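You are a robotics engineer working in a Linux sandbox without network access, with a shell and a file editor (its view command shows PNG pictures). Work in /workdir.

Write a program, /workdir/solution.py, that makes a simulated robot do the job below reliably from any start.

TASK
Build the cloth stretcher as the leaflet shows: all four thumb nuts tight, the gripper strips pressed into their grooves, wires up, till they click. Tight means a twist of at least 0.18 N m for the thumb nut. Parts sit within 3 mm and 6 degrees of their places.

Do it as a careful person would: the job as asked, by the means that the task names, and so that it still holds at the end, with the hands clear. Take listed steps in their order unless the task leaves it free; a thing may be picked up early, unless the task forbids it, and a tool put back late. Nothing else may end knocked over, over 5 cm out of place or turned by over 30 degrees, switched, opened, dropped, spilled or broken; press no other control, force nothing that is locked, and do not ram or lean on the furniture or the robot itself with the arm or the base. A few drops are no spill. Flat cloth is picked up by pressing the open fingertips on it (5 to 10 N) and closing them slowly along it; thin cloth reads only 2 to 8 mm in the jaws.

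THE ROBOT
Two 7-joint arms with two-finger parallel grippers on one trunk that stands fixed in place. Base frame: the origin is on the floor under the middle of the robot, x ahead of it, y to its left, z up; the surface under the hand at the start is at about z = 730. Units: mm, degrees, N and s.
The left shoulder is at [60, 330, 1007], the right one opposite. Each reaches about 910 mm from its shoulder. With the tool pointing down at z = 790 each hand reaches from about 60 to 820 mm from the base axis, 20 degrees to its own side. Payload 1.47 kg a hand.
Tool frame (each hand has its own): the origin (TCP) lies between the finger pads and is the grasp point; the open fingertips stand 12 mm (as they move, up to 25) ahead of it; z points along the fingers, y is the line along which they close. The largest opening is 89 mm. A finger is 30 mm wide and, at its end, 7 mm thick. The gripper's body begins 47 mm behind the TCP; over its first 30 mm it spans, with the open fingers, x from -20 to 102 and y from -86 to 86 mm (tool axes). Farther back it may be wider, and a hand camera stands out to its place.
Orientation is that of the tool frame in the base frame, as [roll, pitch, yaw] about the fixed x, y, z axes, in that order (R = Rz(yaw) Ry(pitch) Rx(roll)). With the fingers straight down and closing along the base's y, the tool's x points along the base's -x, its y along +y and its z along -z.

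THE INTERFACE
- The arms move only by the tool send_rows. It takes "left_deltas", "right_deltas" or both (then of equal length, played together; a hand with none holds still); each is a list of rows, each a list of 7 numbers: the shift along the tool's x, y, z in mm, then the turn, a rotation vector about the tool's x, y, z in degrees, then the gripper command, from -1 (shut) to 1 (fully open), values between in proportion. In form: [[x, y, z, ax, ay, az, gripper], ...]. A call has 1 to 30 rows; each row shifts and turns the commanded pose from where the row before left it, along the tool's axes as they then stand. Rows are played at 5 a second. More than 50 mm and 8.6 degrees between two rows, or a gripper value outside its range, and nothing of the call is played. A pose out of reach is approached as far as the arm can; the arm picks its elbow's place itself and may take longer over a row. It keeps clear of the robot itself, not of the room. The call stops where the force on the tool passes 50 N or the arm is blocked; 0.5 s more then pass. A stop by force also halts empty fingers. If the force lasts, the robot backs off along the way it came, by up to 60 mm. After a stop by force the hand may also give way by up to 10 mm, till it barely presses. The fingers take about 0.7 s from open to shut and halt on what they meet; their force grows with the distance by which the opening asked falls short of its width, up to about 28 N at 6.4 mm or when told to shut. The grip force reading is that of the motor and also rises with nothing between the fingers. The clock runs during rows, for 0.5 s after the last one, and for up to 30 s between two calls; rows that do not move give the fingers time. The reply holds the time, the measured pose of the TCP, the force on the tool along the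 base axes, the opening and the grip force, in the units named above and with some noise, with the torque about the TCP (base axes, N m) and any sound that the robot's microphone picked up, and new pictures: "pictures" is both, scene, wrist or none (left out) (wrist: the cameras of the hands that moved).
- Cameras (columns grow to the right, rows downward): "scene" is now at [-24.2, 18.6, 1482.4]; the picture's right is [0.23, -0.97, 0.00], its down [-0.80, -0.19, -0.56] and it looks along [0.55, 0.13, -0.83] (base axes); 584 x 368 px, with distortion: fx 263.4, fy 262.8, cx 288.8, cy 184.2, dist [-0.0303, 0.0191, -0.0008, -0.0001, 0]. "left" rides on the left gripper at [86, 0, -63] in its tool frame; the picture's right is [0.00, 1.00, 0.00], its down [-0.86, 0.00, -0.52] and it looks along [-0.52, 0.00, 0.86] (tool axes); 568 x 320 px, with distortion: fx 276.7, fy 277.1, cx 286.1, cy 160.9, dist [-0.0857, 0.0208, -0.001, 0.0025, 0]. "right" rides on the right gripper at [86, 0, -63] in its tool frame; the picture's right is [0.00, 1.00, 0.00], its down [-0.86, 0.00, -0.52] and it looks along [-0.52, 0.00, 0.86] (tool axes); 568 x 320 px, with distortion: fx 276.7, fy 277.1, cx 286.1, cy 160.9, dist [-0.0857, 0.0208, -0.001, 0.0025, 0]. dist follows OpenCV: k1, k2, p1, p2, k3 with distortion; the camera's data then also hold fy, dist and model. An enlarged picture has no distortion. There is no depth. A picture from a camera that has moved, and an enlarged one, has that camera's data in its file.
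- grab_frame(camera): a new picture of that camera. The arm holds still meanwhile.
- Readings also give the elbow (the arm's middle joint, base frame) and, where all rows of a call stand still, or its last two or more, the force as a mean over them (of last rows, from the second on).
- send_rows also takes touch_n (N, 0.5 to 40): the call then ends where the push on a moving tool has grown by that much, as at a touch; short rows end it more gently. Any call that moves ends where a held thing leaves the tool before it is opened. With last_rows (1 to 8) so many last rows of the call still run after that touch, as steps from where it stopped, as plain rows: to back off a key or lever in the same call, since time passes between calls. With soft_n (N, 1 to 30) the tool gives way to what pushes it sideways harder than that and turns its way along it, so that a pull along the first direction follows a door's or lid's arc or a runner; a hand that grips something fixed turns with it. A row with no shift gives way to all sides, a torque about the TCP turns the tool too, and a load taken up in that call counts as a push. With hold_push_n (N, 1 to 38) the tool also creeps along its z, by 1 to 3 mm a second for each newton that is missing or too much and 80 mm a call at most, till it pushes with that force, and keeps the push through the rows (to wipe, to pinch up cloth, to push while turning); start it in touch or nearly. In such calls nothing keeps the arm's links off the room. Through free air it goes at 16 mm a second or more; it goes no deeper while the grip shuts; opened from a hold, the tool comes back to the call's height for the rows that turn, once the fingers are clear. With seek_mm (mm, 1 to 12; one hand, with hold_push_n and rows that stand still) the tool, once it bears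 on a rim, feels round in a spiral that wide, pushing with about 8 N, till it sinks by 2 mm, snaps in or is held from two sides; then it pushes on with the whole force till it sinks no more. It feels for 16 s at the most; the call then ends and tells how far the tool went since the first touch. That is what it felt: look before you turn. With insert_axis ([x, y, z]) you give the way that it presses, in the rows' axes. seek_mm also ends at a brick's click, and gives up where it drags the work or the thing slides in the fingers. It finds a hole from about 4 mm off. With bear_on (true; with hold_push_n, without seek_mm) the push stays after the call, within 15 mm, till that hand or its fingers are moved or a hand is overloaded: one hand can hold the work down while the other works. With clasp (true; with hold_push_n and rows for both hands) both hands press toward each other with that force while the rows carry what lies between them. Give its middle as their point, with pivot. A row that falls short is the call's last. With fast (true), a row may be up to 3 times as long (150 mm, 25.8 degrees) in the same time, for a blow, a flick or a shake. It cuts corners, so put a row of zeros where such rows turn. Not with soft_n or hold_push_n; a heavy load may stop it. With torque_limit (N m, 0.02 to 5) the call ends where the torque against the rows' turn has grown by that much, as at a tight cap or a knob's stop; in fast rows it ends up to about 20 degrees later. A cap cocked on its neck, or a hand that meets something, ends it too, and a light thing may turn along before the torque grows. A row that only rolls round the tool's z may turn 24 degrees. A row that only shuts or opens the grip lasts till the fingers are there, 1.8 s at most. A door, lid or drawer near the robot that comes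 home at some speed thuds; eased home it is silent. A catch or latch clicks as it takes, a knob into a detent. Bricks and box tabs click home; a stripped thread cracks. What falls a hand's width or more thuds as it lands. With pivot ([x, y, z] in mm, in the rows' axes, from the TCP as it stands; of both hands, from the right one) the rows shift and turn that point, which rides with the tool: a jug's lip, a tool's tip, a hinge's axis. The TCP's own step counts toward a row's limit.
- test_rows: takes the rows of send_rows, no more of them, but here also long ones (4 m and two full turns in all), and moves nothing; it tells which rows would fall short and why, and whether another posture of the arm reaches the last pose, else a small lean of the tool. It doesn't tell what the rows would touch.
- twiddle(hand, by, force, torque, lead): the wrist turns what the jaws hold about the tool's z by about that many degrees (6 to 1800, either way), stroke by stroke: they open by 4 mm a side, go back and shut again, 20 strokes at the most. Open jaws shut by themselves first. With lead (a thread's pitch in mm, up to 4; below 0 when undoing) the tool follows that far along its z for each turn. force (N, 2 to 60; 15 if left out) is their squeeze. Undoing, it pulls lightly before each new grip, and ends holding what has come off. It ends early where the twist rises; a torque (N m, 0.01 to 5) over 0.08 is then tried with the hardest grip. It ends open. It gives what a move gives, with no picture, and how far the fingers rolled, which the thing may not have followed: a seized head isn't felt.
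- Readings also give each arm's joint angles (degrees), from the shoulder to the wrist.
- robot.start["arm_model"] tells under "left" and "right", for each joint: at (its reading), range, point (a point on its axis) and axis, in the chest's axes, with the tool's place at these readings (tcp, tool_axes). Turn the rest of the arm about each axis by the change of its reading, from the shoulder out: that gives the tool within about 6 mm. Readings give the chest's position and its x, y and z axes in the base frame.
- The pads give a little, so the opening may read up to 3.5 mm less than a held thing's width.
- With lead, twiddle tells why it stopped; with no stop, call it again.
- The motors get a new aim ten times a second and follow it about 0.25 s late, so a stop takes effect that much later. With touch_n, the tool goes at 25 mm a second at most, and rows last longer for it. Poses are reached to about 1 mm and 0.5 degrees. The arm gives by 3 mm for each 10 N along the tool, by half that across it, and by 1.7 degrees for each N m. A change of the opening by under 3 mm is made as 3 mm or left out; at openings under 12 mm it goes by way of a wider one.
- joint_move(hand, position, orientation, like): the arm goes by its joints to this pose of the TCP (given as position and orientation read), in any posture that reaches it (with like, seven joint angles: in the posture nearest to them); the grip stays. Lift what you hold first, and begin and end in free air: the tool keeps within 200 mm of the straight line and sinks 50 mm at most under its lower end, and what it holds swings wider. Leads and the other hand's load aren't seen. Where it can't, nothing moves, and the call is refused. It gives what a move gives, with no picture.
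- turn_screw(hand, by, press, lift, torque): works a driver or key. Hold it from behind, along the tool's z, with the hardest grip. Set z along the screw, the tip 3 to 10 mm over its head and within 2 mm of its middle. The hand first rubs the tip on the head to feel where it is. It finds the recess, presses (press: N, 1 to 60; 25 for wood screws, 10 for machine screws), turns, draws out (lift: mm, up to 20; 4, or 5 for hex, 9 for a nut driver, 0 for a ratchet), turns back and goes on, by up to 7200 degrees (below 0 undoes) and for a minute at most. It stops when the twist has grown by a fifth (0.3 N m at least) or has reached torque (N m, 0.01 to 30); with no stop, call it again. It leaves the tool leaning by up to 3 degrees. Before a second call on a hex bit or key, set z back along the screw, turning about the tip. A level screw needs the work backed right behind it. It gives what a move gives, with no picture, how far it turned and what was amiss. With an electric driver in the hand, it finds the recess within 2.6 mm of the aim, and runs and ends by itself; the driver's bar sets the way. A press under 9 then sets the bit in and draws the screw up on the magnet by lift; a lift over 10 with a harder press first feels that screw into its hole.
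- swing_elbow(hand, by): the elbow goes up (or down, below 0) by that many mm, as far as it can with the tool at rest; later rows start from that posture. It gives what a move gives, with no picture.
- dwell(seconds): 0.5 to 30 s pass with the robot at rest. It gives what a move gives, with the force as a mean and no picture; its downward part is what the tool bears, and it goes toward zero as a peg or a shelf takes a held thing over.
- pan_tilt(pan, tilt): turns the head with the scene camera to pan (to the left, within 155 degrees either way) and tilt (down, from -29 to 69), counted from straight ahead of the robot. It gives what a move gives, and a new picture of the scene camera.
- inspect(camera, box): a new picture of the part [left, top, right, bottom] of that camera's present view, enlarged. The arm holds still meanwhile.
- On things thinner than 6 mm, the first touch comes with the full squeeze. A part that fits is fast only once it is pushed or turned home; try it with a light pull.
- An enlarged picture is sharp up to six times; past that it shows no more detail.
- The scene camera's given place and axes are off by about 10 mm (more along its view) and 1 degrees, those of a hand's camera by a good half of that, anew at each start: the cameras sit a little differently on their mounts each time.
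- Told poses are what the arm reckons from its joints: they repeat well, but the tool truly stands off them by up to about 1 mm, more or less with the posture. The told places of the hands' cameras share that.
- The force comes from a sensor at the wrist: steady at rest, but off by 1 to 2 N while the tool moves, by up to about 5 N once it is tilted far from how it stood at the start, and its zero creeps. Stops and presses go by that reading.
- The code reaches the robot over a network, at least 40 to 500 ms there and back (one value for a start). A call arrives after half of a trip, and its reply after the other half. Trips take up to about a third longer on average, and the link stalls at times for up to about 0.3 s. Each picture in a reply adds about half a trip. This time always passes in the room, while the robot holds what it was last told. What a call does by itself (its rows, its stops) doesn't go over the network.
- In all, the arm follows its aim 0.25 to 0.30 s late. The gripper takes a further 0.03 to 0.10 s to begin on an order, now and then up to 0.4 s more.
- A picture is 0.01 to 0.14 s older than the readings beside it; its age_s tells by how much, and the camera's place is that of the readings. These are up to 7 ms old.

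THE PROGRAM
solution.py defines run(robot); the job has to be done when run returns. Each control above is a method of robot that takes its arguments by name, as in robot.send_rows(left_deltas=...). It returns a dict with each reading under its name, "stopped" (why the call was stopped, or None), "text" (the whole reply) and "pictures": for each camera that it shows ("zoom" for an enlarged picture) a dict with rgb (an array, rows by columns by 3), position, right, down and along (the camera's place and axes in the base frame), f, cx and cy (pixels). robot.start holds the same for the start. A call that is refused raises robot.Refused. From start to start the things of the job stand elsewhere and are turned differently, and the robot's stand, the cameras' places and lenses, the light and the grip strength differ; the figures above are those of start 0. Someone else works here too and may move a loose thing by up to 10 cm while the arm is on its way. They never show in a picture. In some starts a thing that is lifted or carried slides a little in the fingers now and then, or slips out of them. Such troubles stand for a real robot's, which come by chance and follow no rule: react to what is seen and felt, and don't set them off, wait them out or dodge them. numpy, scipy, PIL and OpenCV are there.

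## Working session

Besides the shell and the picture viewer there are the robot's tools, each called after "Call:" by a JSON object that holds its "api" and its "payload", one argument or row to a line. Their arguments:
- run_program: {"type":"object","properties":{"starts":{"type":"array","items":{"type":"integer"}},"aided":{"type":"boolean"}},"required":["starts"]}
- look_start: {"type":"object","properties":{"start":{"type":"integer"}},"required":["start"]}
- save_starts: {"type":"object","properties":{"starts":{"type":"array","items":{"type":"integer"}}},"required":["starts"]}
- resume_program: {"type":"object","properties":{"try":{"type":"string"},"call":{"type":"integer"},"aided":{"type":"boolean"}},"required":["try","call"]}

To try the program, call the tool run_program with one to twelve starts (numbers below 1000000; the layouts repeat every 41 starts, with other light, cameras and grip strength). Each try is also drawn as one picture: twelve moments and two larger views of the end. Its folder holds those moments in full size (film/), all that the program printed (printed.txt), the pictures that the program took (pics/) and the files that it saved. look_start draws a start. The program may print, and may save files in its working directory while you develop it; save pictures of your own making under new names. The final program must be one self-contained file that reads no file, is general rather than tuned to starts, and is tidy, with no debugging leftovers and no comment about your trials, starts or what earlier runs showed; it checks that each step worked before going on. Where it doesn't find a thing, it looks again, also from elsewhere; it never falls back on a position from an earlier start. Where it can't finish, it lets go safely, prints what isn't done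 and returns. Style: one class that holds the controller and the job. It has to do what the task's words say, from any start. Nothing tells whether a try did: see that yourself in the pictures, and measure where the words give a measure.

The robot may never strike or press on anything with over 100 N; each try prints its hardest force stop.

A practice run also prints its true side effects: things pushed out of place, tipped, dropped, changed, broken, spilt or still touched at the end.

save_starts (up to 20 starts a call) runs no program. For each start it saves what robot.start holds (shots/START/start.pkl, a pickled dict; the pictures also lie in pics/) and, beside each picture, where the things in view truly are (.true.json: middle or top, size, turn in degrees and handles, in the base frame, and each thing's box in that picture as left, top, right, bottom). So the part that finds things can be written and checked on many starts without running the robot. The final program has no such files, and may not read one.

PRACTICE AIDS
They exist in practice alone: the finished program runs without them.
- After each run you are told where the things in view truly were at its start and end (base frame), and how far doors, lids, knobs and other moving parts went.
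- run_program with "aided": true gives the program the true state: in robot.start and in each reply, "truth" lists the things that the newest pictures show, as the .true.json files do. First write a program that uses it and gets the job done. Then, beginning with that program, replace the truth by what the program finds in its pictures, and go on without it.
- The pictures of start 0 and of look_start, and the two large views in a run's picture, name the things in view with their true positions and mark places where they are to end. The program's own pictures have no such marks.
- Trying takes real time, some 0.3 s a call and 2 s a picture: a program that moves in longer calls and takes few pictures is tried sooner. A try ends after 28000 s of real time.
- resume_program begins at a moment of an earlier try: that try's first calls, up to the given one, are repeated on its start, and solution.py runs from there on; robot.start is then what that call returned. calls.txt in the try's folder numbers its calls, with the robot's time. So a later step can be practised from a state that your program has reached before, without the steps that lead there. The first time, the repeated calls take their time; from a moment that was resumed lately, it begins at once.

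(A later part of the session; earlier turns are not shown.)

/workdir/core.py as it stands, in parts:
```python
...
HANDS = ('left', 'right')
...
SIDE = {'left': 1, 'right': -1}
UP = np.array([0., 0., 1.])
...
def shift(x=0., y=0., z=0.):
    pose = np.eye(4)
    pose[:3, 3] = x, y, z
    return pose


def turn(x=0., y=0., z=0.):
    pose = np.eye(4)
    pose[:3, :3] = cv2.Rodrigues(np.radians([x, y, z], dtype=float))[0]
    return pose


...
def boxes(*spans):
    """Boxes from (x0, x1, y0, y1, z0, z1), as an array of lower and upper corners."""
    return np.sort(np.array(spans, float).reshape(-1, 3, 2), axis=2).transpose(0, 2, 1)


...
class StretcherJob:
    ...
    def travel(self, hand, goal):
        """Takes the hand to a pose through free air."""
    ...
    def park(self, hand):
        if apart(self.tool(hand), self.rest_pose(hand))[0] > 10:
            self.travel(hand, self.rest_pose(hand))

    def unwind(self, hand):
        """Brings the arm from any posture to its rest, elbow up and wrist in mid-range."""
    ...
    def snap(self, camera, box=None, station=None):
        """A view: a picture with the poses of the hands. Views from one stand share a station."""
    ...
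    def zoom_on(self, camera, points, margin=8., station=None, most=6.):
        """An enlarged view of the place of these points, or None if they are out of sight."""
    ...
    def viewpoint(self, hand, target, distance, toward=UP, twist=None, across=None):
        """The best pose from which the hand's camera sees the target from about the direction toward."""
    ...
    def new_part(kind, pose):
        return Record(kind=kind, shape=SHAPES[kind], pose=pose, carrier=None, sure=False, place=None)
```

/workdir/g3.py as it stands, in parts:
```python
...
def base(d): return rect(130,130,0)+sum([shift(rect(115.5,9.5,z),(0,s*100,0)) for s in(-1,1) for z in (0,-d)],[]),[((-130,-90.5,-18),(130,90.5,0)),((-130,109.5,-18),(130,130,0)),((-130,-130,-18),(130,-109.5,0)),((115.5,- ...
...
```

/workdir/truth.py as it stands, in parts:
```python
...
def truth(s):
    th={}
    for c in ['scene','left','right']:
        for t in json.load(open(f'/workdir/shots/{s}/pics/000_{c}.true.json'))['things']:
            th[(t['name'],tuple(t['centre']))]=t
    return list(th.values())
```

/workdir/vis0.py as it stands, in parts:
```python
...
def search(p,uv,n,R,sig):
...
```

```bash
cd /workdir; cat src/20_see.py; cat build.py solution.py truth.py dev.py show2.py mont.py
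```

```text
    # ------------------------------------------------------------ taking pictures

    def snap(self, camera, box=None, station=None):
        """A view: a picture with the poses of the hands. Views from one stand share a station."""
        if box is None:
            picture = self.call('grab_frame', camera=camera)['pictures'][camera]
        else:
            picture = self.call('inspect', camera=camera, box=[int(round(edge)) for edge in box])['pictures']['zoom']
        tools = {hand: self.tool(hand) for hand in HANDS}
        stand = told_camera(picture)
        if camera in HANDS:
            if camera not in self.told_mount:
                self.told_mount[camera] = inverse(tools[camera]) @ stand
                self.mount[camera].pose = self.told_mount[camera].copy()
            stand = tools[camera] = stand @ inverse(self.told_mount[camera])
        return Record(picture=picture, camera=camera, stand=stand, tools=tools, blurred={},
                      widths={hand: self.width(hand) for hand in HANDS}, station=station or Record(pose=np.eye(4)))

    def camera_of(self, view, steady=False):
        """The camera's pose; steady leaves out the arm's error, which a held part shares."""
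        return view.stand @ (np.eye(4) if steady else view.station.pose) @ self.mount[view.camera].pose

    def zoom_on(self, camera, points, margin=8., station=None, most=6.):
        """An enlarged view of the place of these points, or None if they are out of sight."""
        lens = self.robot.start['pictures'][camera]
        height, width = lens['rgb'].shape[:2]
        pose = self.tool(camera) @ self.mount[camera].pose if camera in HANDS else self.scene_pose @ self.mount[camera].pose
        local = apply(inverse(pose), np.reshape(points, (-1, 3)))
        pixels = project(lens, local)
        seen = within(lens, pixels, -60)
        if not within(lens, pixels).any():
            return None
        room = margin * lens['f'] / local[seen, 2].min()
        low, high = np.maximum(pixels[seen].min(0) - room, 0), np.minimum(pixels[seen].max(0) + room, (width, height))
        size = np.array([width, height]) * min(1, max(1 / most, *(high - low) / (width, height)))
        corner = np.clip((low + high - size) / 2, 0, (width, height) - size)
        return self.snap(camera, np.r_[corner, corner + size], station)

    def tiles(self, camera):
        """The camera's whole view as four enlarged pictures."""
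        height, width = self.robot.start['pictures'][camera]['rgb'].shape[:2]
        station = Record(pose=np.eye(4))
        return [self.snap(camera, np.array([x, y, x + .53, y + .53]) * (width, height, width, height), station)
                for x in (0, .47) for y in (0, .47)]

    def viewpoint(self, hand, target, distance, toward=UP, twist=None, across=None):
        """The best pose from which the hand's camera sees the target from about the direction toward."""
        mount, now = self.mount[hand].pose, self.polar(hand, self.tool(hand))
        bearing = heading(target - self.shoulder[hand])
        aims = [unit(np.asarray(toward, float))]
        aims += [(turn(z=a) @ turn(y=tilt))[:3, 2] for tilt in (14, 28, 42) for a in range(0, 360, 45)]
        options = []
        for aim, roll in itertools.product(aims, range(-150, 151, 15)):
            axes = swing(-UP, -aim) @ turn(z=bearing + roll - 90) @ FINGERS_DOWN @ turn(z=0)
            pose = frame(axes[:3, :3], target + distance * aim) @ inverse(mount)
            polar = self.polar(hand, pose)
            cost = angle_between(aim, aims[0]) / 12 + self.strain(hand, pose) + (norm(polar[3:5]) / 45) ** 4
            cost += abs(polar[5] - now[5]) / 150 if twist is None else abs(polar[5] - twist) / 20
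            if across is not None:
                cost += 3 * (1 - (axes[:3, 0] @ across) ** 2)
            options.append((cost, len(options), pose))
        obstacles = self.obstacles()
        for cost, _, pose in sorted(options):
            if cost < np.inf and self.clearance(hand, pose, obstacles) > 25:
                return Record(pose=pose, cost=cost, hand=hand)
        return Record(pose=None, cost=np.inf, hand=hand)

    # ------------------------------------------------------------ fitting models to pictures

    def visible(self, view, part, others):
        """The part's edge points and tangents that show in the view, in the robot's frame."""
        pose = self.pose_of(part, view.tools)
        camera = self.camera_of(view, part.carrier == view.camera)
        points, tangents = outline(part.shape, apply(inverse(pose), camera[:3, 3]))
        points, tangents = apply(pose, points), tangents @ pose[:3, :3].T
        keep = within(view.picture, project(view.picture, apply(inverse(camera), points)), 4)
        keep &= abs((unit(points - camera[:3, 3]) * tangents).sum(1)) < .97
        solids = [(self.pose_of(other, view.tools), other.shape.solid if other is part else other.shape.bulk) for other in others]
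        for hand in HANDS:
            if hand == view.camera or part.carrier == hand:
                solids.append((view.tools[hand], gripper_boxes(view.widths[hand])[:8 if hand == view.camera else 13]
                               + np.array([[-1.5, 0, -1], [1.5, 0, 1.5]])))
        if keep.any():
            keep[keep] = ~hidden(points[keep], camera[:3, 3], placed(*solids))
        return points[keep], tangents[keep], camera

    def bystanders(self, parts):
        """These parts and the known ones near enough to hide them."""
        return parts + [other for other in self.parts if not any(other is part for part in parts) and other.sure
                        and (other.carrier in HANDS or any(apart(self.pose_of(other), self.pose_of(part))[0] < 300 for part in parts))]

    def fit(self, views, parts, free, reaches=(5, 3, 1.8, 1, .7)):
        """Moves the free frames, given as (frame, six sigmas), till the parts' edges lie on those in the views.

        Returns the share of each part's visible edge points that found an edge, and their number.
        """
        others = self.bystanders(parts)
        slots = {id(thing): 6 * k for k, (thing, _) in enumerate(free)}
        sigma = np.concatenate([np.array(s, float) for _, s in free] + [[]])
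        moved = np.zeros(len(sigma))
        for reach in reaches:
            tracks = [self.track(view, part, others, reach, slots) for view in views for part in parts]
            tracks = [track for track in tracks if track]
            step = np.zeros(len(sigma))
            for narrow in (.7, .45, .3):
                normal, pull = np.diag(sigma ** -2.), -moved / sigma ** 2
                for track in tracks:
                    miss = track.offsets - (track.jacobian @ step[track.columns])[:, None]
                    spread = max(narrow * reach * track.scale, .8)
                    likely = np.minimum(track.strengths, .08) ** .7 * np.exp(-.5 * (miss / spread) ** 2)
                    pick = np.arange(len(miss)), likely.argmax(1)
                    track.miss, track.strength = miss[pick], track.strengths[pick]
                    weight = np.clip(track.strength / .03 - .15, 0, 1) / (1 + (2 * track.miss / spread) ** 2) ** 2
                    weight = weight / (.8 + .3 * track.scale + .3 * spread) ** 2
                    weighted = track.jacobian.T * weight
                    normal[np.ix_(track.columns, track.columns)] += weighted @ track.jacobian
                    pull[track.columns] += weighted @ track.offsets[pick]
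                step = np.linalg.solve(normal, pull) if len(sigma) else step
            moved += step
            for thing, _ in free:
                thing.pose = nudged(thing.pose, step[slots[id(thing)]:][:6])
        results = []
        for part in parts:
            hits = np.concatenate([np.clip(t.strength / .015 - .4, 0, 1) * (abs(t.miss) < .7 + .35 * t.scale)
                                   for t in tracks if t.part is part] + [[]])
            results.append(Record(share=hits.sum() / max(len(hits), 1), count=len(hits), evidence=(hits - .4).sum()))
        return results

    def track(self, view, part, others, reach, slots):
        """The picture's edges near a part's edge points, and how those points move with the free frames."""
        points, tangents, camera = self.visible(view, part, others)
        if len(points) < 3:
            return None
        local = apply(inverse(camera), points)
        pixels = project(view.picture, local)
        slopes = np.stack([project(view.picture, local + .1 * axis) - pixels for axis in camera[:3, :3]], 2) * 10
        normals = unit((slopes @ tangents[..., None])[..., 0])[:, ::-1] * (1, -1)
        gradient = (normals[:, None] @ slopes)[:, 0]
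        scale = view.picture['f'] / np.median(local[:, 2])
        offsets, strengths = edges_near(view, pixels, normals, max(3., 1.3 * reach * scale))
        pose, own = self.pose_of(part, view.tools), part.carrier == view.camera
        chain = [(part, pose, 1), (self.mount[view.camera], camera, -1)]
        if not own:
            chain.append((view.station, view.stand @ view.station.pose, -1))
        if part.carrier == 'base':
            chain.append((self.base, self.base.pose, 1))
        columns, blocks = [], [np.zeros((len(points), 0))]
        for thing, where, sign in chain:
            if id(thing) in slots:
                axes = where[:3, :3] @ thing.pose[:3, :3].T
                columns += range(slots[id(thing)], slots[id(thing)] + 6)
                blocks += [sign * gradient @ axes, sign * np.radians(np.cross(points - where[:3, 3], gradient) @ axes)]
        return Record(part=part, offsets=offsets, strengths=strengths, scale=scale,
                      columns=np.array(columns, int), jacobian=np.concatenate(blocks, axis=1))

    @staticmethod
    def stations(views, sigma=(.4, .4, .4, .05, .05, .05), but_last=True):
        """The arm's small errors at each stand, as free frames; the last stand is the reference."""
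        found = list({id(view.station): view.station for view in views}.values())
        return [(station, sigma) for station in (found[:-1] if but_last else found)]

    @staticmethod
    def new_part(kind, pose):
        return Record(kind=kind, shape=SHAPES[kind], pose=pose, carrier=None, sure=False, place=None)

import glob
open('/workdir/core.py','w').write(''.join(open(f).read() for f in sorted(glob.glob('/workdir/src/*.py'))))
import sys,os,time,pickle
sys.path.insert(0,'/workdir')
from core import *
np.set_printoptions(precision=2,suppress=True,linewidth=170)
def strip(v):
    return {k:x for k,x in vars(v).items() if k not in('blurred','station')}
def run(robot):
    t0=time.time();j=StretcherJob(robot);log=[];truth=[]
    oc=j.call
    def call(c,**a):
        r=oc(c,**a)
        if c in('inspect','grab_frame'): truth.extend(r['truth'])
        return r
    j.call=call
    for h in HANDS: j.unwind(h); j.snap(h)
    j.call('pan_tilt',pan=0,tilt=52)
    log.append(('scene',strip(j.snap('scene'))))
    b=[t for t in truth if 'base' in t['name']][0]['centre']
    j.base=j.new_part('base',shift(b[0],b[1],738));j.parts.append(j.base)
    j.fixtures.append(Record(pose=j.base.pose,boxes=boxes((-130,130,-260,-150,0,100),(260,500,-260,260,0,350),(200,500,-260,260,0,150)),ground=False))
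    j.scene_pose=log[0][1]['stand']
    for y in(-400,0,400): log.append(('scenez',strip(j.zoom_on('scene',[[b[0]+x,b[1]+y+d,738] for x in(-230,330) for d in(-220,220)]))))
    for h in HANDS:
        tgt=np.array([b[0],b[1],756.])
        for tw in np.array([135,45,-45,-135])*SIDE[h]:
            v=j.viewpoint(h,tgt,360,twist=tw);j.travel(h,v.pose)
            print(h,j.polar(h,v.pose),round(j.extension(h,v.pose)),j.reading[h+'_joint angles'],round(j.elbow_sag(h)),j.reading['time_s'])
            log.append(('cal',strip(j.snap(h))))
            log.append(('calz',strip(j.zoom_on(h,[tgt+(x,y,0) for x in(-130,130) for y in(-130,130)]))))
        for dx in(-90,150):
            v=j.viewpoint(h,tgt+(dx,SIDE[h]*340,-18),430,across=np.array([0,1,0]));j.travel(h,v.pose)
            print(h,j.polar(h,v.pose),round(j.extension(h,v.pose)),j.reading[h+'_joint angles'],round(j.elbow_sag(h)),j.reading['time_s'])
            log.append(('sur',strip(j.snap(h))))
            log+=[('tile',strip(x)) for x in j.tiles(h)]
        j.park(h)
    th={(t['name'],tuple(t['centre'])):t for t in truth}
    pickle.dump(dict(log=log,truth=list(th.values()),told=j.told_mount,start=robot.start),open('log.pkl','wb'))
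    print(time.time()-t0)
import json
def truth(s):
    th={}
    for c in ['scene','left','right']:
        for t in json.load(open(f'/workdir/shots/{s}/pics/000_{c}.true.json'))['things']:
            th[(t['name'],tuple(t['centre']))]=t
    return list(th.values())
import numpy as np, pickle, os, time
from scipy.spatial.transform import Rotation as Rot
np.set_printoptions(precision=2,suppress=True,linewidth=170)
def T(R=np.eye(3),p=(0,0,0)):
    M=np.eye(4);M[:3,:3]=R;M[:3,3]=p;return M
def rv(v): return Rot.from_rotvec(np.radians(v)).as_matrix()
def down(p,az=180,tilt=(0,0,0)):
    "az: azimuth of the camera side; tilt: rotvec in tool axes"
    return T(rv([0,0,az-180])@np.diag([-1.,1,-1])@rv(tilt),p)
def inv(M): return T(M[:3,:3].T,-M[:3,:3].T@M[:3,3])
class Dev:
    def __init__(s,robot):
        s.r=robot;s.last=robot.start;s.grip={'left':1.,'right':1.};s.log=[]
    def upd(s,r):
        if 'left_position' in r or 'right_position' in r: s.last={**s.last,**r}
        return r
    def pose(s,h): return T(Rot.from_euler('xyz',s.last[h+'_orientation'],degrees=True).as_matrix(),s.last[h+'_position'])
    def rows(s,h,goals,step=45,turn=8,start=None):
        A=s.pose(h) if start is None else start;rows=[]
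        for B in goals:
            w=Rot.from_matrix(A[:3,:3].T@B[:3,:3]).as_rotvec()
            n=max(1,int(np.ceil(max(np.linalg.norm(B[:3,3]-A[:3,3])/step,np.degrees(np.linalg.norm(w))/turn))))
            for k in range(n):
                R=A[:3,:3]@Rot.from_rotvec(w*k/n).as_matrix()
                rows.append([*map(float,R.T@(B[:3,3]-A[:3,3])/n),*map(float,np.degrees(w)/n),s.grip[h]])
            A=B
        return rows
    def send(s,h,rows,**o):
        for i in range(0,len(rows),30):
            r=s.upd(s.r.send_rows(**{h+'_deltas':rows[i:i+30]},**o))
            if r['stopped']: print('STOP',r['stopped']);break
        return r
    def go(s,h,*goals,step=45,turn=8,**o):
        return s.send(h,s.rows(h,goals,step,turn),**o)
    def err(s,h,G):
        P=s.pose(h);return P[:3,3]-G[:3,3],np.degrees(Rot.from_matrix(G[:3,:3].T@P[:3,:3]).as_rotvec())
    def jaws(s,h,w,n=1):
        s.grip[h]=float(np.clip(w/44.5-1,-1,1));return s.send(h,[[0,0,0,0,0,0,s.grip[h]]]*n)
    def pic(s,h,box=None,tag=''):
        if box is None: r=s.upd(s.r.grab_frame(camera=h));p=r['pictures'][h]
        else: r=s.upd(s.r.inspect(camera=h,box=[int(b) for b in box]));p=r['pictures']['zoom']
        s.log.append(dict(tag=tag,hand=h,pic=p,pose=s.pose(h) if h!='scene' else None,truth=r.get('truth'),last={k:v for k,v in s.last.items() if k not in('pictures','truth','arm_model')}));return p
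    def save(s,name): pickle.dump(s.log,open(name,'wb'))
    def show(s,h,t=''):
        L=s.last;print(t,'t',L['time_s'],L[h+'_position'],L[h+'_orientation'],'F',L[h+'_ft_force'],'Tq',L[h+'_torque'],'w',L[h+'_grip_width'],L[h+'_gripper_force'],'q',L[h+'_joint angles'])
SH={'left':np.array([60,330,1007.]),'right':np.array([60,-330,1007.])}
CAM=T(np.array([[0,1,0],[-.857,0,-.515],[-.515,0,.857]]).T,[86,0,-63])
def wrap(a): return (a+180)%360-180
def look(tgt,dist,az,pitch):
    "tool pose whose camera axis hits tgt; pitch 0: tool vertical, 31: camera vertical"
    G=down([0,0,0],az,(0,pitch,0));C=G@CAM
    G[:3,3]=np.array(tgt)-C[:3,2]*dist-C[:3,3];return G
def euler(G): return [float(a) for a in Rot.from_matrix(G[:3,:3]).as_euler('xyz',degrees=True)]
def jm(d,h,G):
    v=G[:2,3]-SH[h][:2];phi=np.degrees(np.arctan2(v[1],v[0]));az=np.degrees(np.arctan2(G[1,0],G[0,0]))
    sg=1 if h=='left' else -1
    return d.upd(d.r.joint_move(hand=h,position=[float(a) for a in G[:3,3]],orientation=euler(G),like=[float(-sg*phi),0,0,110,0,70,float(sg*wrap(az-phi))]))
def boxat(d,h,X,zoom):
    c=inv(d.pose(h)@CAM)@np.r_[X,1];u=286+277*c[0]/c[2];v=161+277*c[1]/c[2]
    w,hh=568/zoom,320/zoom;l=np.clip(u-w/2,0,568-w);t=np.clip(v-hh/2,0,320-hh);return [l,t,l+w,t+hh]
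import pickle,sys,cv2,numpy as np
from mont import mont
L=pickle.load(open(sys.argv[1],'rb'))['log'];ims=[]
for i in eval(sys.argv[2]):
    im=np.ascontiguousarray(L[i][1]['picture']['rgb'][...,::-1]);cv2.putText(im,f"{i} {L[i][0]}",(3,14),0,.5,(0,255,255),1);ims.append(im)
mont(ims,'v/a.png',int(sys.argv[3]),float(sys.argv[4]))
import sys,cv2,numpy as np
def mont(files,out,cols=2,scale=1.0):
    ims=[cv2.imread(f) if isinstance(f,str) else f for f in files]
    if scale!=1: ims=[cv2.resize(i,None,fx=scale,fy=scale,interpolation=cv2.INTER_CUBIC if scale>1 else cv2.INTER_AREA) for i in ims]
    H=max(i.shape[0] for i in ims);W=max(i.shape[1] for i in ims)
    rows=(len(ims)+cols-1)//cols
    M=np.zeros((rows*H,cols*W,3),np.uint8)
    for k,i in enumerate(ims):
        M[k//cols*H:k//cols*H+i.shape[0],k%cols*W:k%cols*W+i.shape[1]]=i
    cv2.imwrite(out,M)
if __name__=='__main__':
    mont(sys.argv[4:],sys.argv[1],int(sys.argv[2]),float(sys.argv[3]))
```

```bash
cd /workdir; python show2.py runs/007_start8/log.pkl "[0,1,2,3]" 2 1.5; cp v/a.png v/b.png; python - <<'E'
import pickle
for s in (0,8):
    L=pickle.load(open(f'runs/007_start{s}/log.pkl','rb'))
    print([(i,t) for i,(t,v) in enumerate(L['log'])])
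    break
from truth import truth
for t in truth(8): print(t)
E
cat o2.py; ls start0/pics
```

```text
[(0, 'scene'), (1, 'scenez'), (2, 'scenez'), (3, 'scenez'), (4, 'cal'), (5, 'calz'), (6, 'cal'), (7, 'calz'), (8, 'cal'), (9, 'calz'), (10, 'cal'), (11, 'calz'), (12, 'sur'), (13, 'tile'), (14, 'tile'), (15, 'tile'), (16, 'tile'), (17, 'sur'), (18, 'tile'), (19, 'tile'), (20, 'tile'), (21, 'tile'), (22, 'cal'), (23, 'calz'), (24, 'cal'), (25, 'calz'), (26, 'cal'), (27, 'calz'), (28, 'cal'), (29, 'calz'), (30, 'sur'), (31, 'tile'), (32, 'tile'), (33, 'tile'), (34, 'tile'), (35, 'sur'), (36, 'tile'), (37, 'tile'), (38, 'tile'), (39, 'tile')]
{'name': 'side cheek', 'centre': [402.0, -188.0, 788.0], 'size': [230.0, 18.0, 100.0], 'yaw': 0.0, 'tilt': 0, 'foot_top_z': [738.0, 838.0], 'box': [336, -12, 395, 178]}
{'name': 'side cheek', 'centre': [402.0, -242.0, 788.0], 'size': [230.0, 18.0, 100.0], 'yaw': 0.0, 'tilt': 0, 'foot_top_z': [738.0, 838.0], 'box': [299, -12, 331, 179]}
{'name': 'brace', 'centre': [402.0, 161.0, 756.0], 'size': [250.0, 16.0, 36.0], 'yaw': 0.0, 'tilt': 0, 'foot_top_z': [738.0, 774.0], 'box': [566, 125, 582, 159]}
{'name': 'cross rail', 'centre': [598.0, 287.0, 746.0], 'size': [236.0, 36.0, 18.0], 'yaw': 6.0, 'tilt': 3, 'foot_top_z': [730.0, 762.0]}
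{'name': 'cross rail', 'centre': [447.0, 318.0, 747.0], 'size': [236.0, 36.0, 18.0], 'yaw': -90.0, 'tilt': 0, 'foot_top_z': [738.0, 756.0]}
{'name': 'side rail', 'centre': [372.0, 318.0, 747.0], 'size': [236.0, 36.0, 18.0], 'yaw': -90.0, 'tilt': 0, 'foot_top_z': [738.0, 756.0]}
{'name': 'side rail', 'centre': [297.0, 318.0, 747.0], 'size': [236.0, 36.0, 18.0], 'yaw': -90.0, 'tilt': 0, 'foot_top_z': [738.0, 756.0]}
{'name': 'thumb nut', 'centre': [503.0, -467.0, 741.0], 'size': [26.0, 26.0, 14.0], 'yaw': -167.0, 'tilt': 47, 'foot_top_z': [724.0, 758.0], 'box': [135, 129, 151, 149]}
{'name': 'thumb nut', 'centre': [335.0, -376.0, 745.0], 'size': [26.0, 26.0, 14.0], 'yaw': -118.0, 'tilt': 0, 'foot_top_z': [738.0, 752.0], 'box': [172, -11, 199, 11]}
{'name': 'thumb nut', 'centre': [706.0, -322.0, 737.0], 'size': [26.0, 26.0, 14.0], 'yaw': 2.0, 'tilt': 0, 'foot_top_z': [730.0, 744.0], 'box': [249, 233, 264, 247]}
{'name': 'thumb nut', 'centre': [616.0, -306.0, 737.0], 'size': [26.0, 26.0, 14.0], 'yaw': -135.0, 'tilt': 0, 'foot_top_z': [730.0, 744.0], 'box': [255, 193, 271, 209]}
{'name': 'gripper strip', 'centre': [490.0, -298.0, 746.0], 'size': [140.0, 16.0, 16.0], 'yaw': 0.0, 'tilt': 0, 'foot_top_z': [738.0, 753.0], 'box': [255, 74, 272, 175]}
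{'name': 'gripper strip', 'centre': [455.0, -345.0, 746.0], 'size': [140.0, 16.0, 16.0], 'yaw': 168.0, 'tilt': 0, 'foot_top_z': [738.0, 753.0], 'box': [214, 45, 241, 155]}
{'name': 'gripper strip', 'centre': [210.0, -221.0, 738.0], 'size': [140.0, 16.0, 16.0], 'yaw': 88.0, 'tilt': 0, 'foot_top_z': [730.0, 746.0]}
{'name': 'gripper strip', 'centre': [390.0, -482.0, 743.0], 'size': [140.0, 16.0, 16.0], 'yaw': 157.0, 'tilt': 8, 'foot_top_z': [730.0, 755.0], 'box': [97, -8, 124, 108]}
{'name': 'stretcher base', 'centre': [412.0, -10.0, 747.0], 'size': [260.0, 260.0, 18.0], 'yaw': -90.0, 'tilt': 0, 'foot_top_z': [738.0, 756.0], 'box': [373, -11, 582, 166]}
import pickle,sys;sys.path.insert(0,'/workdir')
from core import *
from mont import mont
import vis0
np.set_printoptions(precision=2,suppress=True,linewidth=170)
seen={}
for f in('runs/005_start1/log.pkl','runs/006_start1/log.pkl'):
    for l in pickle.load(open(f,'rb')):
        for t in l['truth']:
            if not any(k in t['name'] for k in('cheek','rail','nut','strip','brace','base')): seen[t['name']]={k:v for k,v in t.items() if k in('centre','size','yaw','tilt','foot_top_z')}
print(seen)
for s in(0,8): print([{k:v for k,v in t.items() if k in('name','centre','size','yaw','tilt','foot_top_z')} for t in pickle.load(open(f'runs/007_start{s}/log.pkl','rb'))['truth'] if 'leaf' in t['name']])
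L=pickle.load(open('runs/005_start1/log.pkl','rb'));mo=pickle.load(open('mo2.pkl','rb'))
def rect(l,M,a0,a1,b0,b1,s,g=20):
    A,B=np.meshgrid(np.arange(a0,a1,s),np.arange(b1,b0,-s));p=l['pic']
    uv=project(p,apply(inverse(told_camera(p)@mo[l['hand']])@M,np.stack([A,B,0*A],-1)));im=np.ascontiguousarray((sample(p['rgb'],uv)*within(p,uv)[...,None])[...,::-1])
    for k in range(-1000,1001,g):
        o=im.copy();u=int((k-a0)/s);v=int((b1-k)/s);cv2.line(o,(u,0),(u,2000),(0,0,255));cv2.line(o,(0,v),(2000,v),(0,0,255));im=cv2.addWeighted(im,.75,o,.25,0)
        cv2.putText(im,str(k),(u-10,im.shape[0]-3),0,.33,(0,255,0));cv2.putText(im,str(k),(0,v),0,.33,(0,255,0))
    return im
B=shift(463.4,-60,738)@turn(z=-90)
L6=pickle.load(open('runs/006_start1/log.pkl','rb'))
ims=[rect(L[20],B,-500,500,-260,300,1.45,50),rect(L[56],B,-500,500,-260,300,1.45,50),rect(L[67],shift(z=12)@B,120,300,-130,130,.65),rect(L[65],shift(453.4,-238.5+15,738)@turn(x=90),-130,0,-10,60,.2,10)]
mont(ims,'v/a.png',2,1)
000_left.json
000_left.png
000_right.json
000_right.png
000_scene.json
000_scene.png
```

View /workdir/v/b.png

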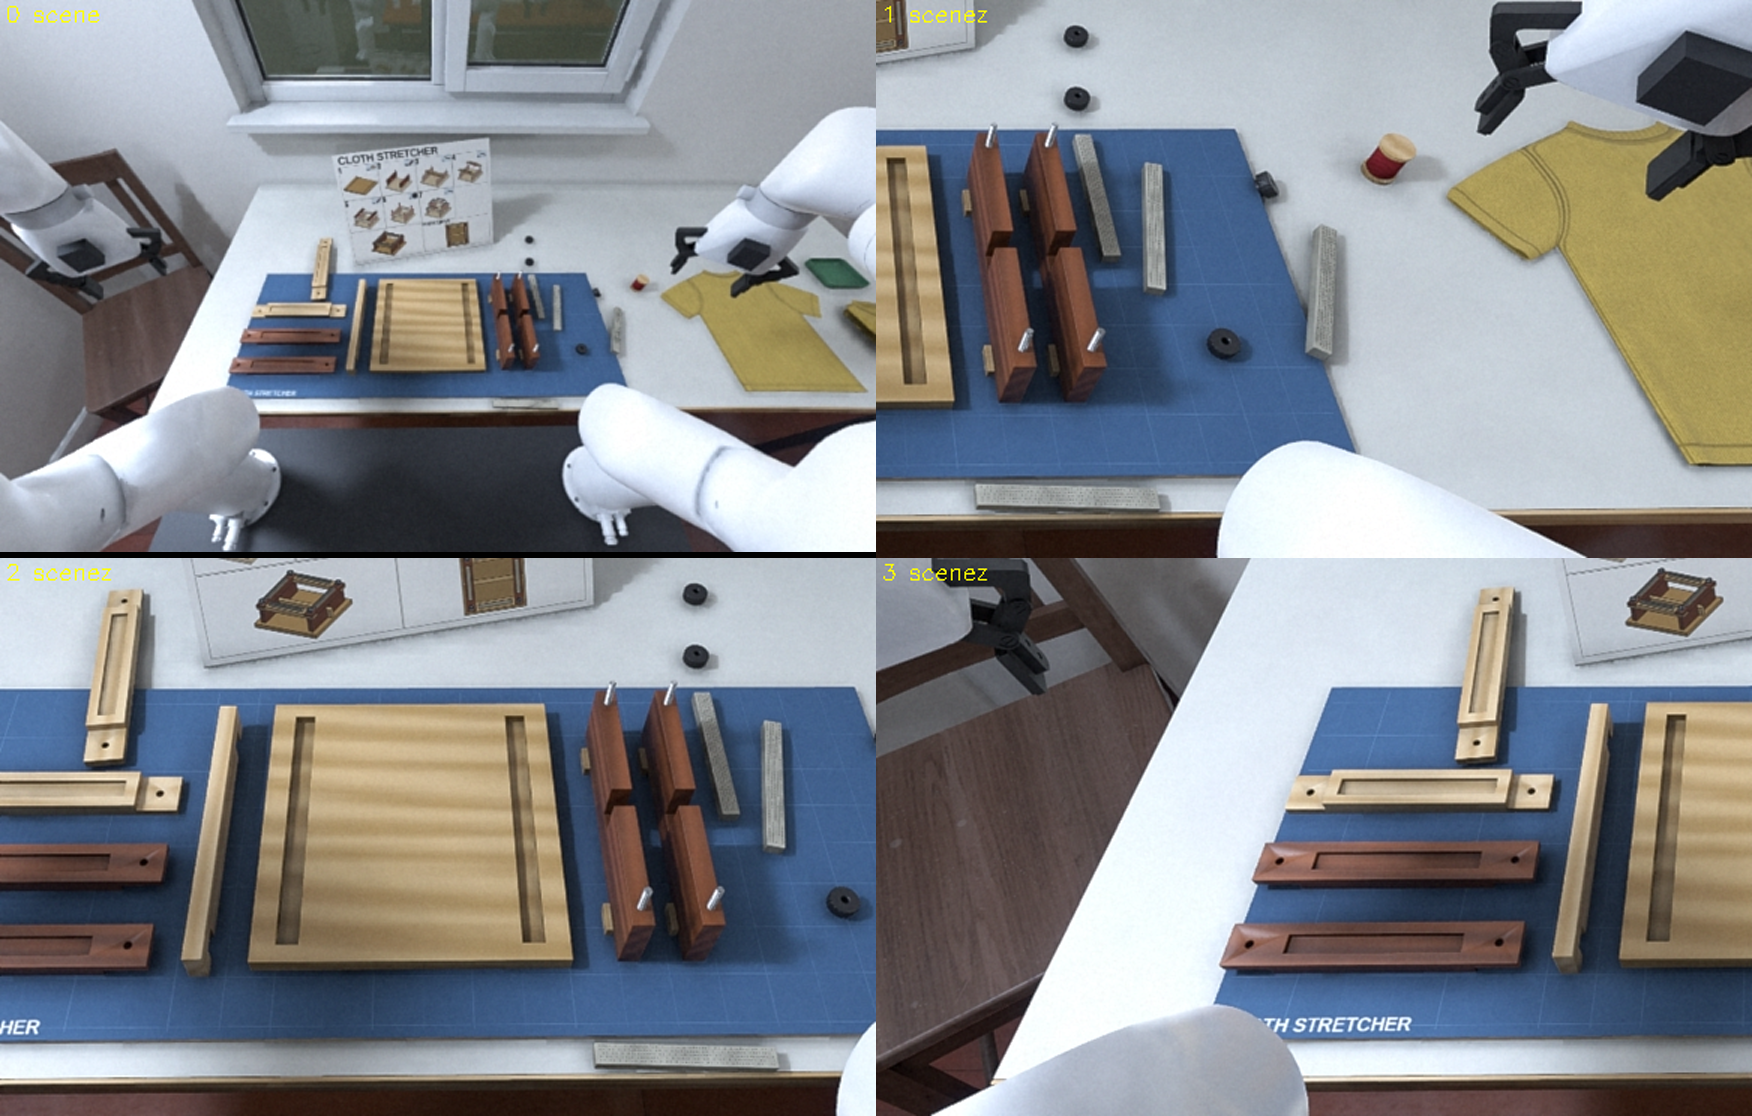

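```bash
cd /workdir; python - <<'E'
from truth import truth
for s in range(20):
    T=truth(s);b=[t for t in T if 'base' in t['name']]
    b=b[0]['centre'] if b else None
    print(s,'base',b and b[:2],'| '+' '.join(f"{t['name'].split()[0][0]}{t['name'].split()[-1][:2]}({t['centre'][0]:.0f},{t['centre'][1]:.0f},{t['yaw']:.0f}{'/%d'%t['tilt'] if t['tilt'] else ''})" for t in T if 'base' not in t['name'] and 'cheek' not in t['name']))
E
python - <<'E'
import pickle
L=pickle.load(open('/workdir/runs/005_start1/log.pkl','rb'))
print([(i,l['tag']) for i,l in enumerate(L)])
E
cat show.py
```

```text
0 base [562.0, 140.0] | bbr(552,311,0) cra(672,468,-90) cra(597,468,-90) sra(522,468,-90) sra(408,487,84) tnu(667,-357,74) tnu(451,-151,92) tnu(762,-256,-173) tnu(704,-299,-172) gst(640,-148,0) gst(640,-198,0) gst(401,-320,-113/6) gst(408,-152,-93)
1 base [462.0, -60.0] | bbr(431,111,-4) cra(620,286,-117) cra(497,268,-90) sra(422,268,-90) sra(347,268,-90) tnu(279,-164,41) tnu(285,-413,-169) tnu(285,-272,180) tnu(260,-331,75) gst(457,-353,-2) gst(521,-391,2) gst(641,-540,-139) gst(353,-551,-75/4)
2 base [562.0, 140.0] | bbr(552,311,0) cra(758,492,130/4) cra(619,464,90) sra(522,468,-90) sra(430,486,77) tnu(367,-253,23/17) tnu(483,-215,178) tnu(695,-360,12) tnu(787,-163,9) gst(610,-152,10) gst(640,-198,0) gst(394,-106,81) gst(507,-315,170/21)
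3 base [662.0, 40.0] | bbr(652,211,0) cra(798,417,64) cra(697,368,-90) sra(622,368,-90) sra(529,390,88) tnu(460,-28,36) tnu(574,-332,-10) tnu(557,-421,5/90) tnu(824,-116,97) gst(740,-248,0) gst(740,-298,0) gst(484,-131,98) gst(739,-406,-138)
4 base [562.0, 40.0] | bbr(552,211,0) cra(672,368,-90) cra(597,368,-90) sra(511,377,86) sra(447,368,-90) tnu(408,-171,106) tnu(586,-338,-66) tnu(764,-250,111) tnu(403,-364,1) gst(640,-248,0) gst(640,-298,0) gst(464,-248,0) gst(809,-387,136)
5 base [662.0, -10.0] | bbr(652,161,0) cra(870,380,119/4) cra(697,318,-90) sra(622,318,-90) sra(547,318,-90) tnu(464,-234,-110) tnu(909,-274,-38) tnu(505,-456,-122) tnu(691,-513,112) gst(740,-298,0) gst(740,-348,0) gst(487,-338,-96) gst(831,-489,-178)
6 base [612.0, 40.0] | bbr(602,211,0) cra(811,416,31/3) cra(647,368,-90) sra(572,368,-90) sra(500,382,85) tnu(699,-487,87) tnu(681,-400,107) tnu(479,-309,79) tnu(788,-395,-14/29) gst(690,-248,0) gst(690,-298,0) gst(586,-331,0) gst(572,-483,160)
7 base [512.0, 90.0] | bbr(502,261,0) cra(706,474,159/3) cra(547,418,-90) sra(472,418,-90) sra(322,362,90/25) tnu(319,-331,118/35) tnu(332,-30,-131) tnu(318,-203,157/33) tnu(611,-367,165/47) gst(590,-198,0) gst(590,-248,0) gst(383,-272,-98) gst(576,-421,8)
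8 base [412.0, -10.0] | bbr(402,161,0) cra(598,287,6/3) cra(447,318,-90) sra(372,318,-90) sra(297,318,-90) tnu(503,-467,-167/47) tnu(335,-376,-118) tnu(706,-322,2) tnu(616,-306,-135) gst(490,-298,0) gst(455,-345,168) gst(210,-221,88) gst(390,-482,157/8)
9 base [612.0, 90.0] | bbr(602,261,0) cra(816,424,-24/3) cra(646,438,82) sra(572,418,-90) sra(450,416,-96) tnu(504,-343,-177) tnu(562,-412,-119) tnu(452,-53,86) tnu(763,-123,-75) gst(690,-198,0) gst(641,-253,169) gst(437,107,-96) gst(408,-191,-87/90)
10 base [612.0, 40.0] | bbr(602,211,0) cra(799,429,-68/6) cra(647,368,-90) sra(589,432,91) sra(460,447,101) tnu(542,-482,-117) tnu(804,-310,-71) tnu(633,-463,66) tnu(755,-162,141) gst(716,-247,179) gst(690,-298,0) gst(514,-248,0) gst(514,-298,0)
11 base [612.0, 190.0] | bbr(602,361,0) cra(722,518,-90) cra(647,518,-90) sra(568,581,-91) sra(469,582,-106) tnu(413,-262,-40) tnu(590,-196,158) tnu(445,-7,126) tnu(644,-245,-156) gst(690,-98,0) gst(690,-148,0) gst(408,192,-95/90) gst(478,-178,-38)
[(0, 'base'), (1, 'base'), (2, 'base'), (3, 'base'), (4, 'base'), (5, 'base'), (6, 'base'), (7, 'base'), (8, 'base'), (9, 'base'), (10, 'base'), (11, 'base'), (12, 'base'), (13, 'base'), (14, 'base'), (15, 'base'), (16, 'base'), (17, 'base'), (18, 'base'), (19, 'base'), (20, 'base'), (21, 'base'), (22, 'base'), (23, 'base'), (24, 'base'), (25, 'brace'), (26, 'brace'), (27, 'brace'), (28, 'brace'), (29, 'brace'), (30, 'brace'), (31, 'rails'), (32, 'rails'), (33, 'rails'), (34, 'rails'), (35, 'rails'), (36, 'rails'), (37, 'rails'), (38, 'rails'), (39, 'rails'), (40, 'rails'), (41, 'rails'), (42, 'rails'), (43, 'rails'), (44, 'rails'), (45, 'rails'), (46, 'base'), (47, 'base'), (48, 'base'), (49, 'base'), (50, 'base'), (51, 'base'), (52, 'base'), (53, 'base'), (54, 'base'), (55, 'base'), (56,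 'base'), (57, 'base'), (58, 'base'), (59, 'base'), (60, 'base'), (61, 'cheek'), (62, 'cheek'), (63, 'cheek'), (64, 'cheek'), (65, 'cheek'), (66, 'cheek'), (67, 'cheek'), (68, 'cheek'), (69, 'cheek'), (70, 'cheek'), (71, 'cheek'), (72, 'cheek'), (73, 'cheek'), (74, 'cheek'), (75, 'cheek'), (76, 'cheek'), (77, 'cheek'), (78, 'cheek'), (79, 'cheek'), (80, 'cheek'), (81, 'cheek'), (82, 'cheek'), (83, 'cheek'), (84, 'cheek'), (85, 'nut'), (86, 'nut'), (87, 'nut'), (88, 'nut'), (89, 'strip'), (90, 'strip'), (91, 'strip'), (92, 'strip'), (93, 'strip'), (94, 'strip'), (95, 'strip2'), (96, 'strip2')]
import pickle,sys,cv2,numpy as np
from mont import mont
def show(f,idx,cols=3,scale=.8,out='v/a.png'):
    L=pickle.load(open(f,'rb'));ims=[]
    for i in idx:
        im=np.ascontiguousarray(L[i]['pic']['rgb'][...,::-1]);cv2.putText(im,f"{i} {L[i]['tag']}",(3,14),0,.5,(0,255,255),1);ims.append(im)
    mont(ims,out,cols,scale)
if __name__=='__main__':
    show(sys.argv[1],eval(sys.argv[2]),int(sys.argv[3]),float(sys.argv[4]))Traceback (most recent call last):
  File "<stdin>", line 5, in <module>
  File "<stdin>", line 5, in <genexpr>
KeyError: 'yaw'
```

```bash
cd /workdir; python - <<'E'
from truth import truth
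for s in range(12,20):
    T=truth(s);b=[t for t in T if 'base' in t['name']]
    b=b[0]['centre'] if b else None
    print(s,'base',b and b[:2],'| '+' '.join(f"{t['name'].split()[0][0]}{t['name'].split()[-1][:2]}({t['centre'][0]:.0f},{t['centre'][1]:.0f},{t.get('yaw',999):.0f}{'/%d'%t['tilt'] if t.get('tilt') else ''})" for t in T if 'base' not in t['name'] and 'cheek' not in t['name']))
E
python show.py runs/005_start1/log.pkl "[28,36,42,64,66,84,86,88,90,92,94,96]" 3 1
```

```text
12 base None | bbr(552,311,0) cra(672,468,-90) cra(597,468,-90) sra(522,468,-90) sra(447,468,-90) tnu(406,-86,34) tnu(862,-148,-130) tnu(741,-242,-82) tnu(768,-188,63) gst(640,-148,0) gst(640,-198,0) gst(693,-352,-15) gst(479,-145,3) yt-(566,-710,999)
13 base [662.0, 140.0] | bbr(652,311,0) cra(772,468,-90) cra(697,468,-90) sra(622,468,-90) sra(547,468,-90) tnu(609,-237,-142) tnu(822,-22,12) tnu(690,-308,157) tnu(594,-377,-135) gst(740,-148,0) gst(740,-198,0) gst(484,93,114) gst(564,-198,0)
14 base [512.0, 40.0] | bbr(502,211,0) cra(737,448,-68) cra(547,368,-90) sra(472,368,-90) sra(372,374,-86) tnu(451,-431,40) tnu(640,-372,-91) tnu(552,-331,90) tnu(440,-480,-1) gst(590,-248,0) gst(590,-298,0) gst(352,-263,88) gst(319,-59,82/20)
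15 base [512.0, 90.0] | bbr(502,261,0) cra(688,437,61/6) cra(547,418,-90) sra(472,418,-90) sra(386,445,86) tnu(720,-274,-38) tnu(381,-290,63) tnu(399,-369,28/45) tnu(595,-348,-10) gst(590,-198,0) gst(590,-248,0) gst(414,-198,0) gst(329,-20,110)
16 base None | bbr(652,311,0) cra(772,468,-90) cra(697,468,-90) sra(622,468,-90) sra(547,468,-90) tnu(498,-39,-13) tnu(865,-219,-166) tnu(555,-137,-84) tnu(759,-288,32) gst(740,-148,0) gst(740,-198,0) gst(551,-379,-163) gst(708,-302,90) yt-(665,-710,999)
17 base [662.0, 40.0] | bbr(652,211,0) cra(809,445,-123) cra(697,368,-90) sra(622,368,-90) sra(547,368,-90) tnu(770,-442,47) tnu(776,-341,-85) tnu(706,-468,143) tnu(478,-351,111) gst(740,-248,0) gst(659,-320,-178) gst(805,-383,-3) gst(613,-456,63/4)
18 base [512.0, 40.0] | bbr(502,211,0) cra(728,456,150/3) cra(547,368,-90) sra(359,378,90) sra(419,444,-92) tnu(625,-416,54/58) tnu(400,-372,80) tnu(458,-246,92) tnu(416,-482,75) gst(590,-248,0) gst(590,-298,0) gst(823,-236,-58) gst(310,-298,93)
19 base [662.0, -10.0] | bbr(652,161,0) cra(772,318,-90) cra(697,318,-90) sra(622,318,-90) sra(547,318,-90) tnu(610,-508,-60) tnu(598,-382,-104) tnu(807,-405,-45) tnu(599,-450,-38) gst(740,-298,0) gst(740,-348,0) gst(533,-294,-165) gst(499,-445,-88)
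```

View /workdir/v/a.png

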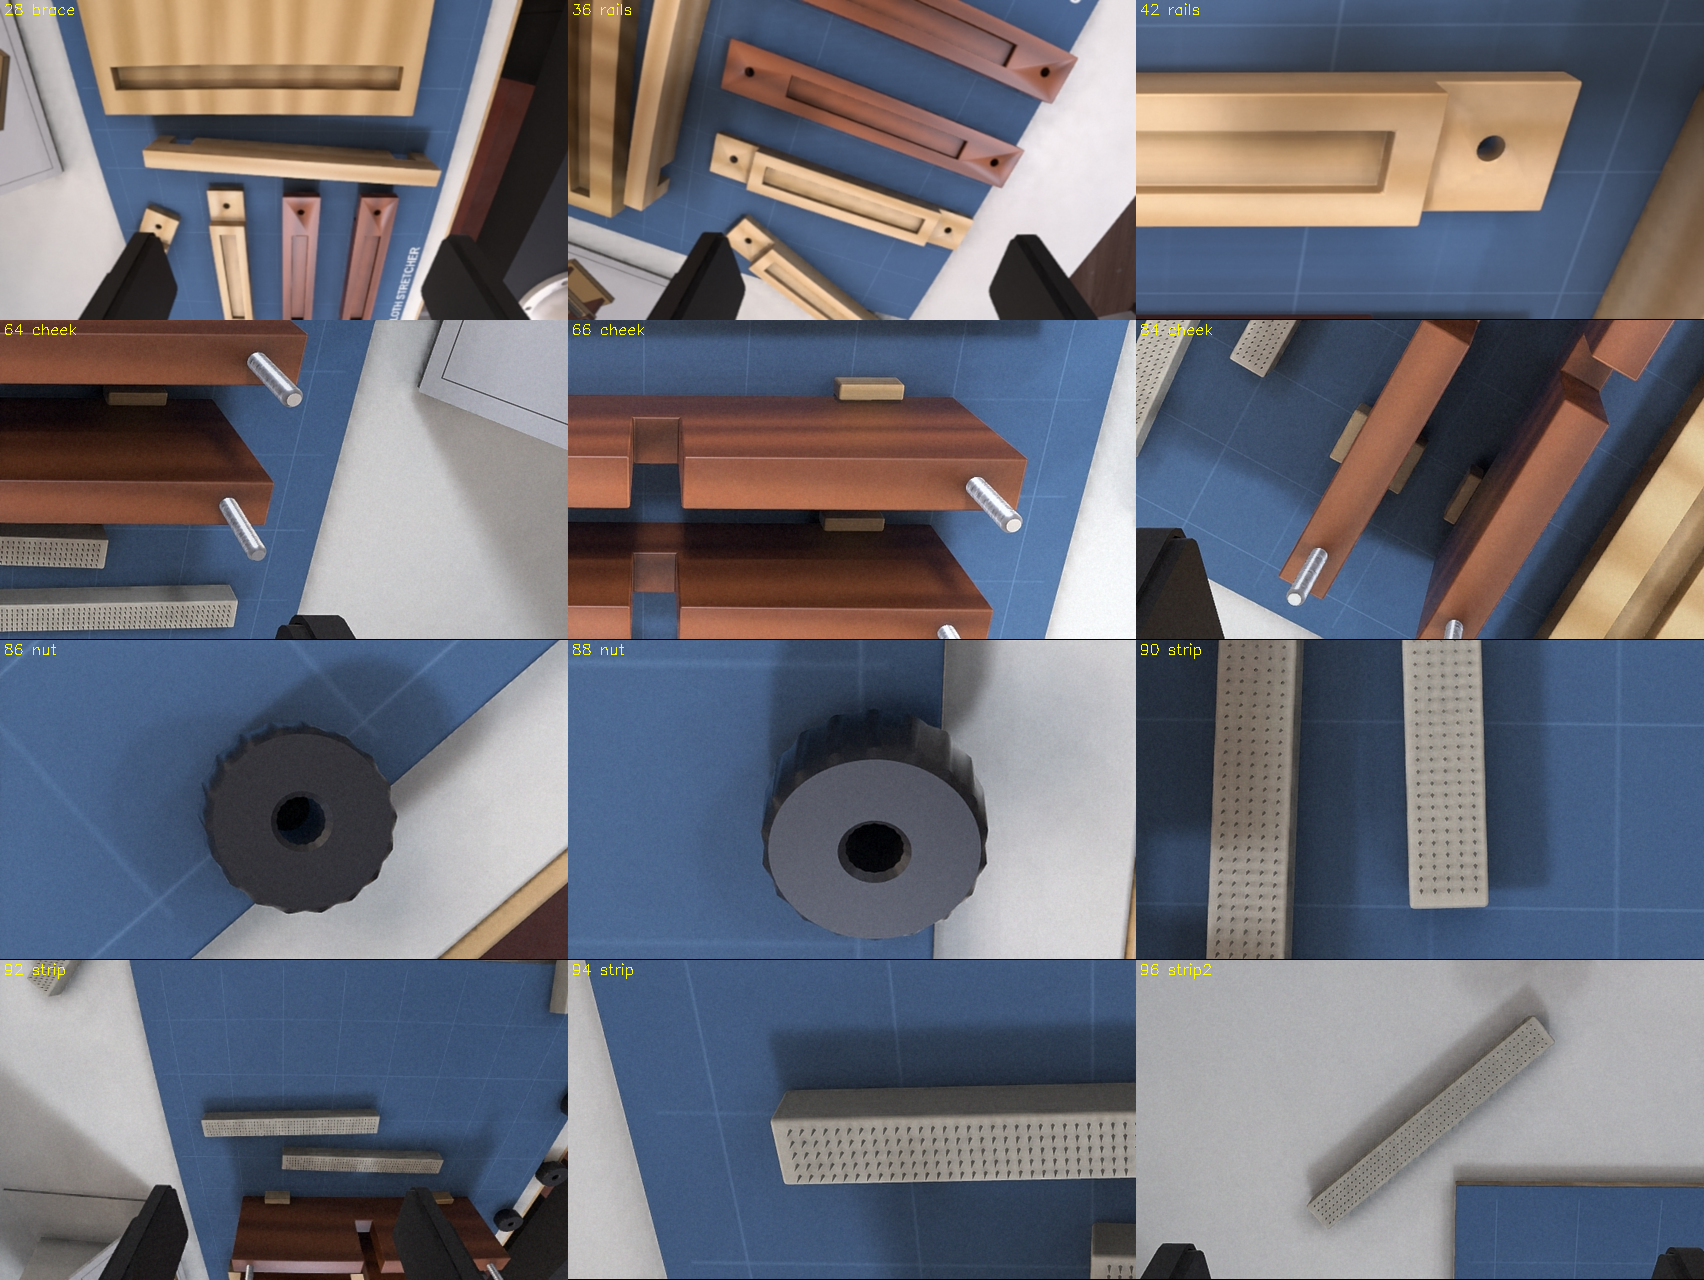

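```bash
cd /workdir; cat > solution.py <<'E'
import sys,os,time,pickle,re
sys.path.insert(0,'/workdir')
from core import *
from truth import truth
def strip(v):
    return None if v is None else {k:x for k,x in vars(v).items() if k not in('blurred','station')}
def run(robot):
    t0=time.time();j=StretcherJob(robot);log=[];seen=[]
    S=int(re.search(r'start(\d+)',os.getcwd()).group(1));T=truth(S%41)
    oc=j.call
    def call(c,**a):
        r=oc(c,**a)
        if c in('inspect','grab_frame'): seen.extend(r.get('truth',[]))
        return r
    j.call=call
    for h in HANDS: j.unwind(h); j.snap(h)
    j.call('pan_tilt',pan=0,tilt=52)
    log.append(('scene',strip(j.snap('scene'))))
    c=max([t for t in T if 'cheek' in t['name']],key=lambda t:t['centre'][1])['centre'];b=(c[0]+10,c[1]+178)
    j.base=j.new_part('base',shift(b[0],b[1],738));j.parts.append(j.base)
    j.fixtures.append(Record(pose=j.base.pose,boxes=boxes((-130,130,-260,-150,0,100),(250,500,-260,260,0,300),(200,500,-260,260,0,150)),ground=False))
    j.scene_pose=log[0][1]['stand']
    for y in(95,165,230):
        for x in(90,220,350):
            log.append(('scenez',strip(j.snap('scene',[x,y-20,x+146,y+72]))))
    for h in HANDS:
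        tgt=np.array([b[0],b[1],756.])
        try:
            for tw in np.array([135,45,-45,-135])*SIDE[h]:
                v=j.viewpoint(h,tgt,360,twist=tw);j.travel(h,v.pose)
                log.append(('cal',strip(j.snap(h))))
                log.append(('calz',strip(j.zoom_on(h,[tgt+(x,y,0) for x in(-130,130) for y in(-130,130)]))))
        except Trouble as e: print(e)
        for k,t in enumerate(T):
            n=t['name']
            if not any(w in n for w in('nut','strip','rail','brace')): continue
            p=np.array(t['centre'])
            if (p[1]>60)!=(h=='left'): continue
            if 'rail' in n and t['yaw']==-90 and not t['tilt'] and k%2: continue
            d=turn(z=t['yaw'])[:3,0];L=t['size'][0]/2;dist=200 if 'nut' in n else 280
            try:
                v=j.viewpoint(h,p,dist,across=None if 'nut' in n else d);j.travel(h,v.pose)
                log.append((f'w{k}',strip(j.snap(h))));log.append((f'a{k}',strip(j.zoom_on(h,[p-L*d,p+L*d],25))))
                v=min([j.viewpoint(h,p,dist,toward=UP+s*.8*np.cross(UP,d),across=None if 'nut' in n else d) for s in(-1,1)],key=lambda v:v.cost);j.travel(h,v.pose)
                log.append((f'b{k}',strip(j.zoom_on(h,[p-L*d,p+L*d],25))))
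            except Trouble as e: print(n,p,e)
        j.park(h)
    th={(t['name'],tuple(t['centre'])):t for t in seen}
    pickle.dump(dict(log=log,truth=T,seen=list(th.values()),told=j.told_mount,start=robot.start,base=b),open('log.pkl','wb'))
    print(round(time.time()-t0),j.reading['time_s'])
E
python build.py
```

```text
(no output)
```

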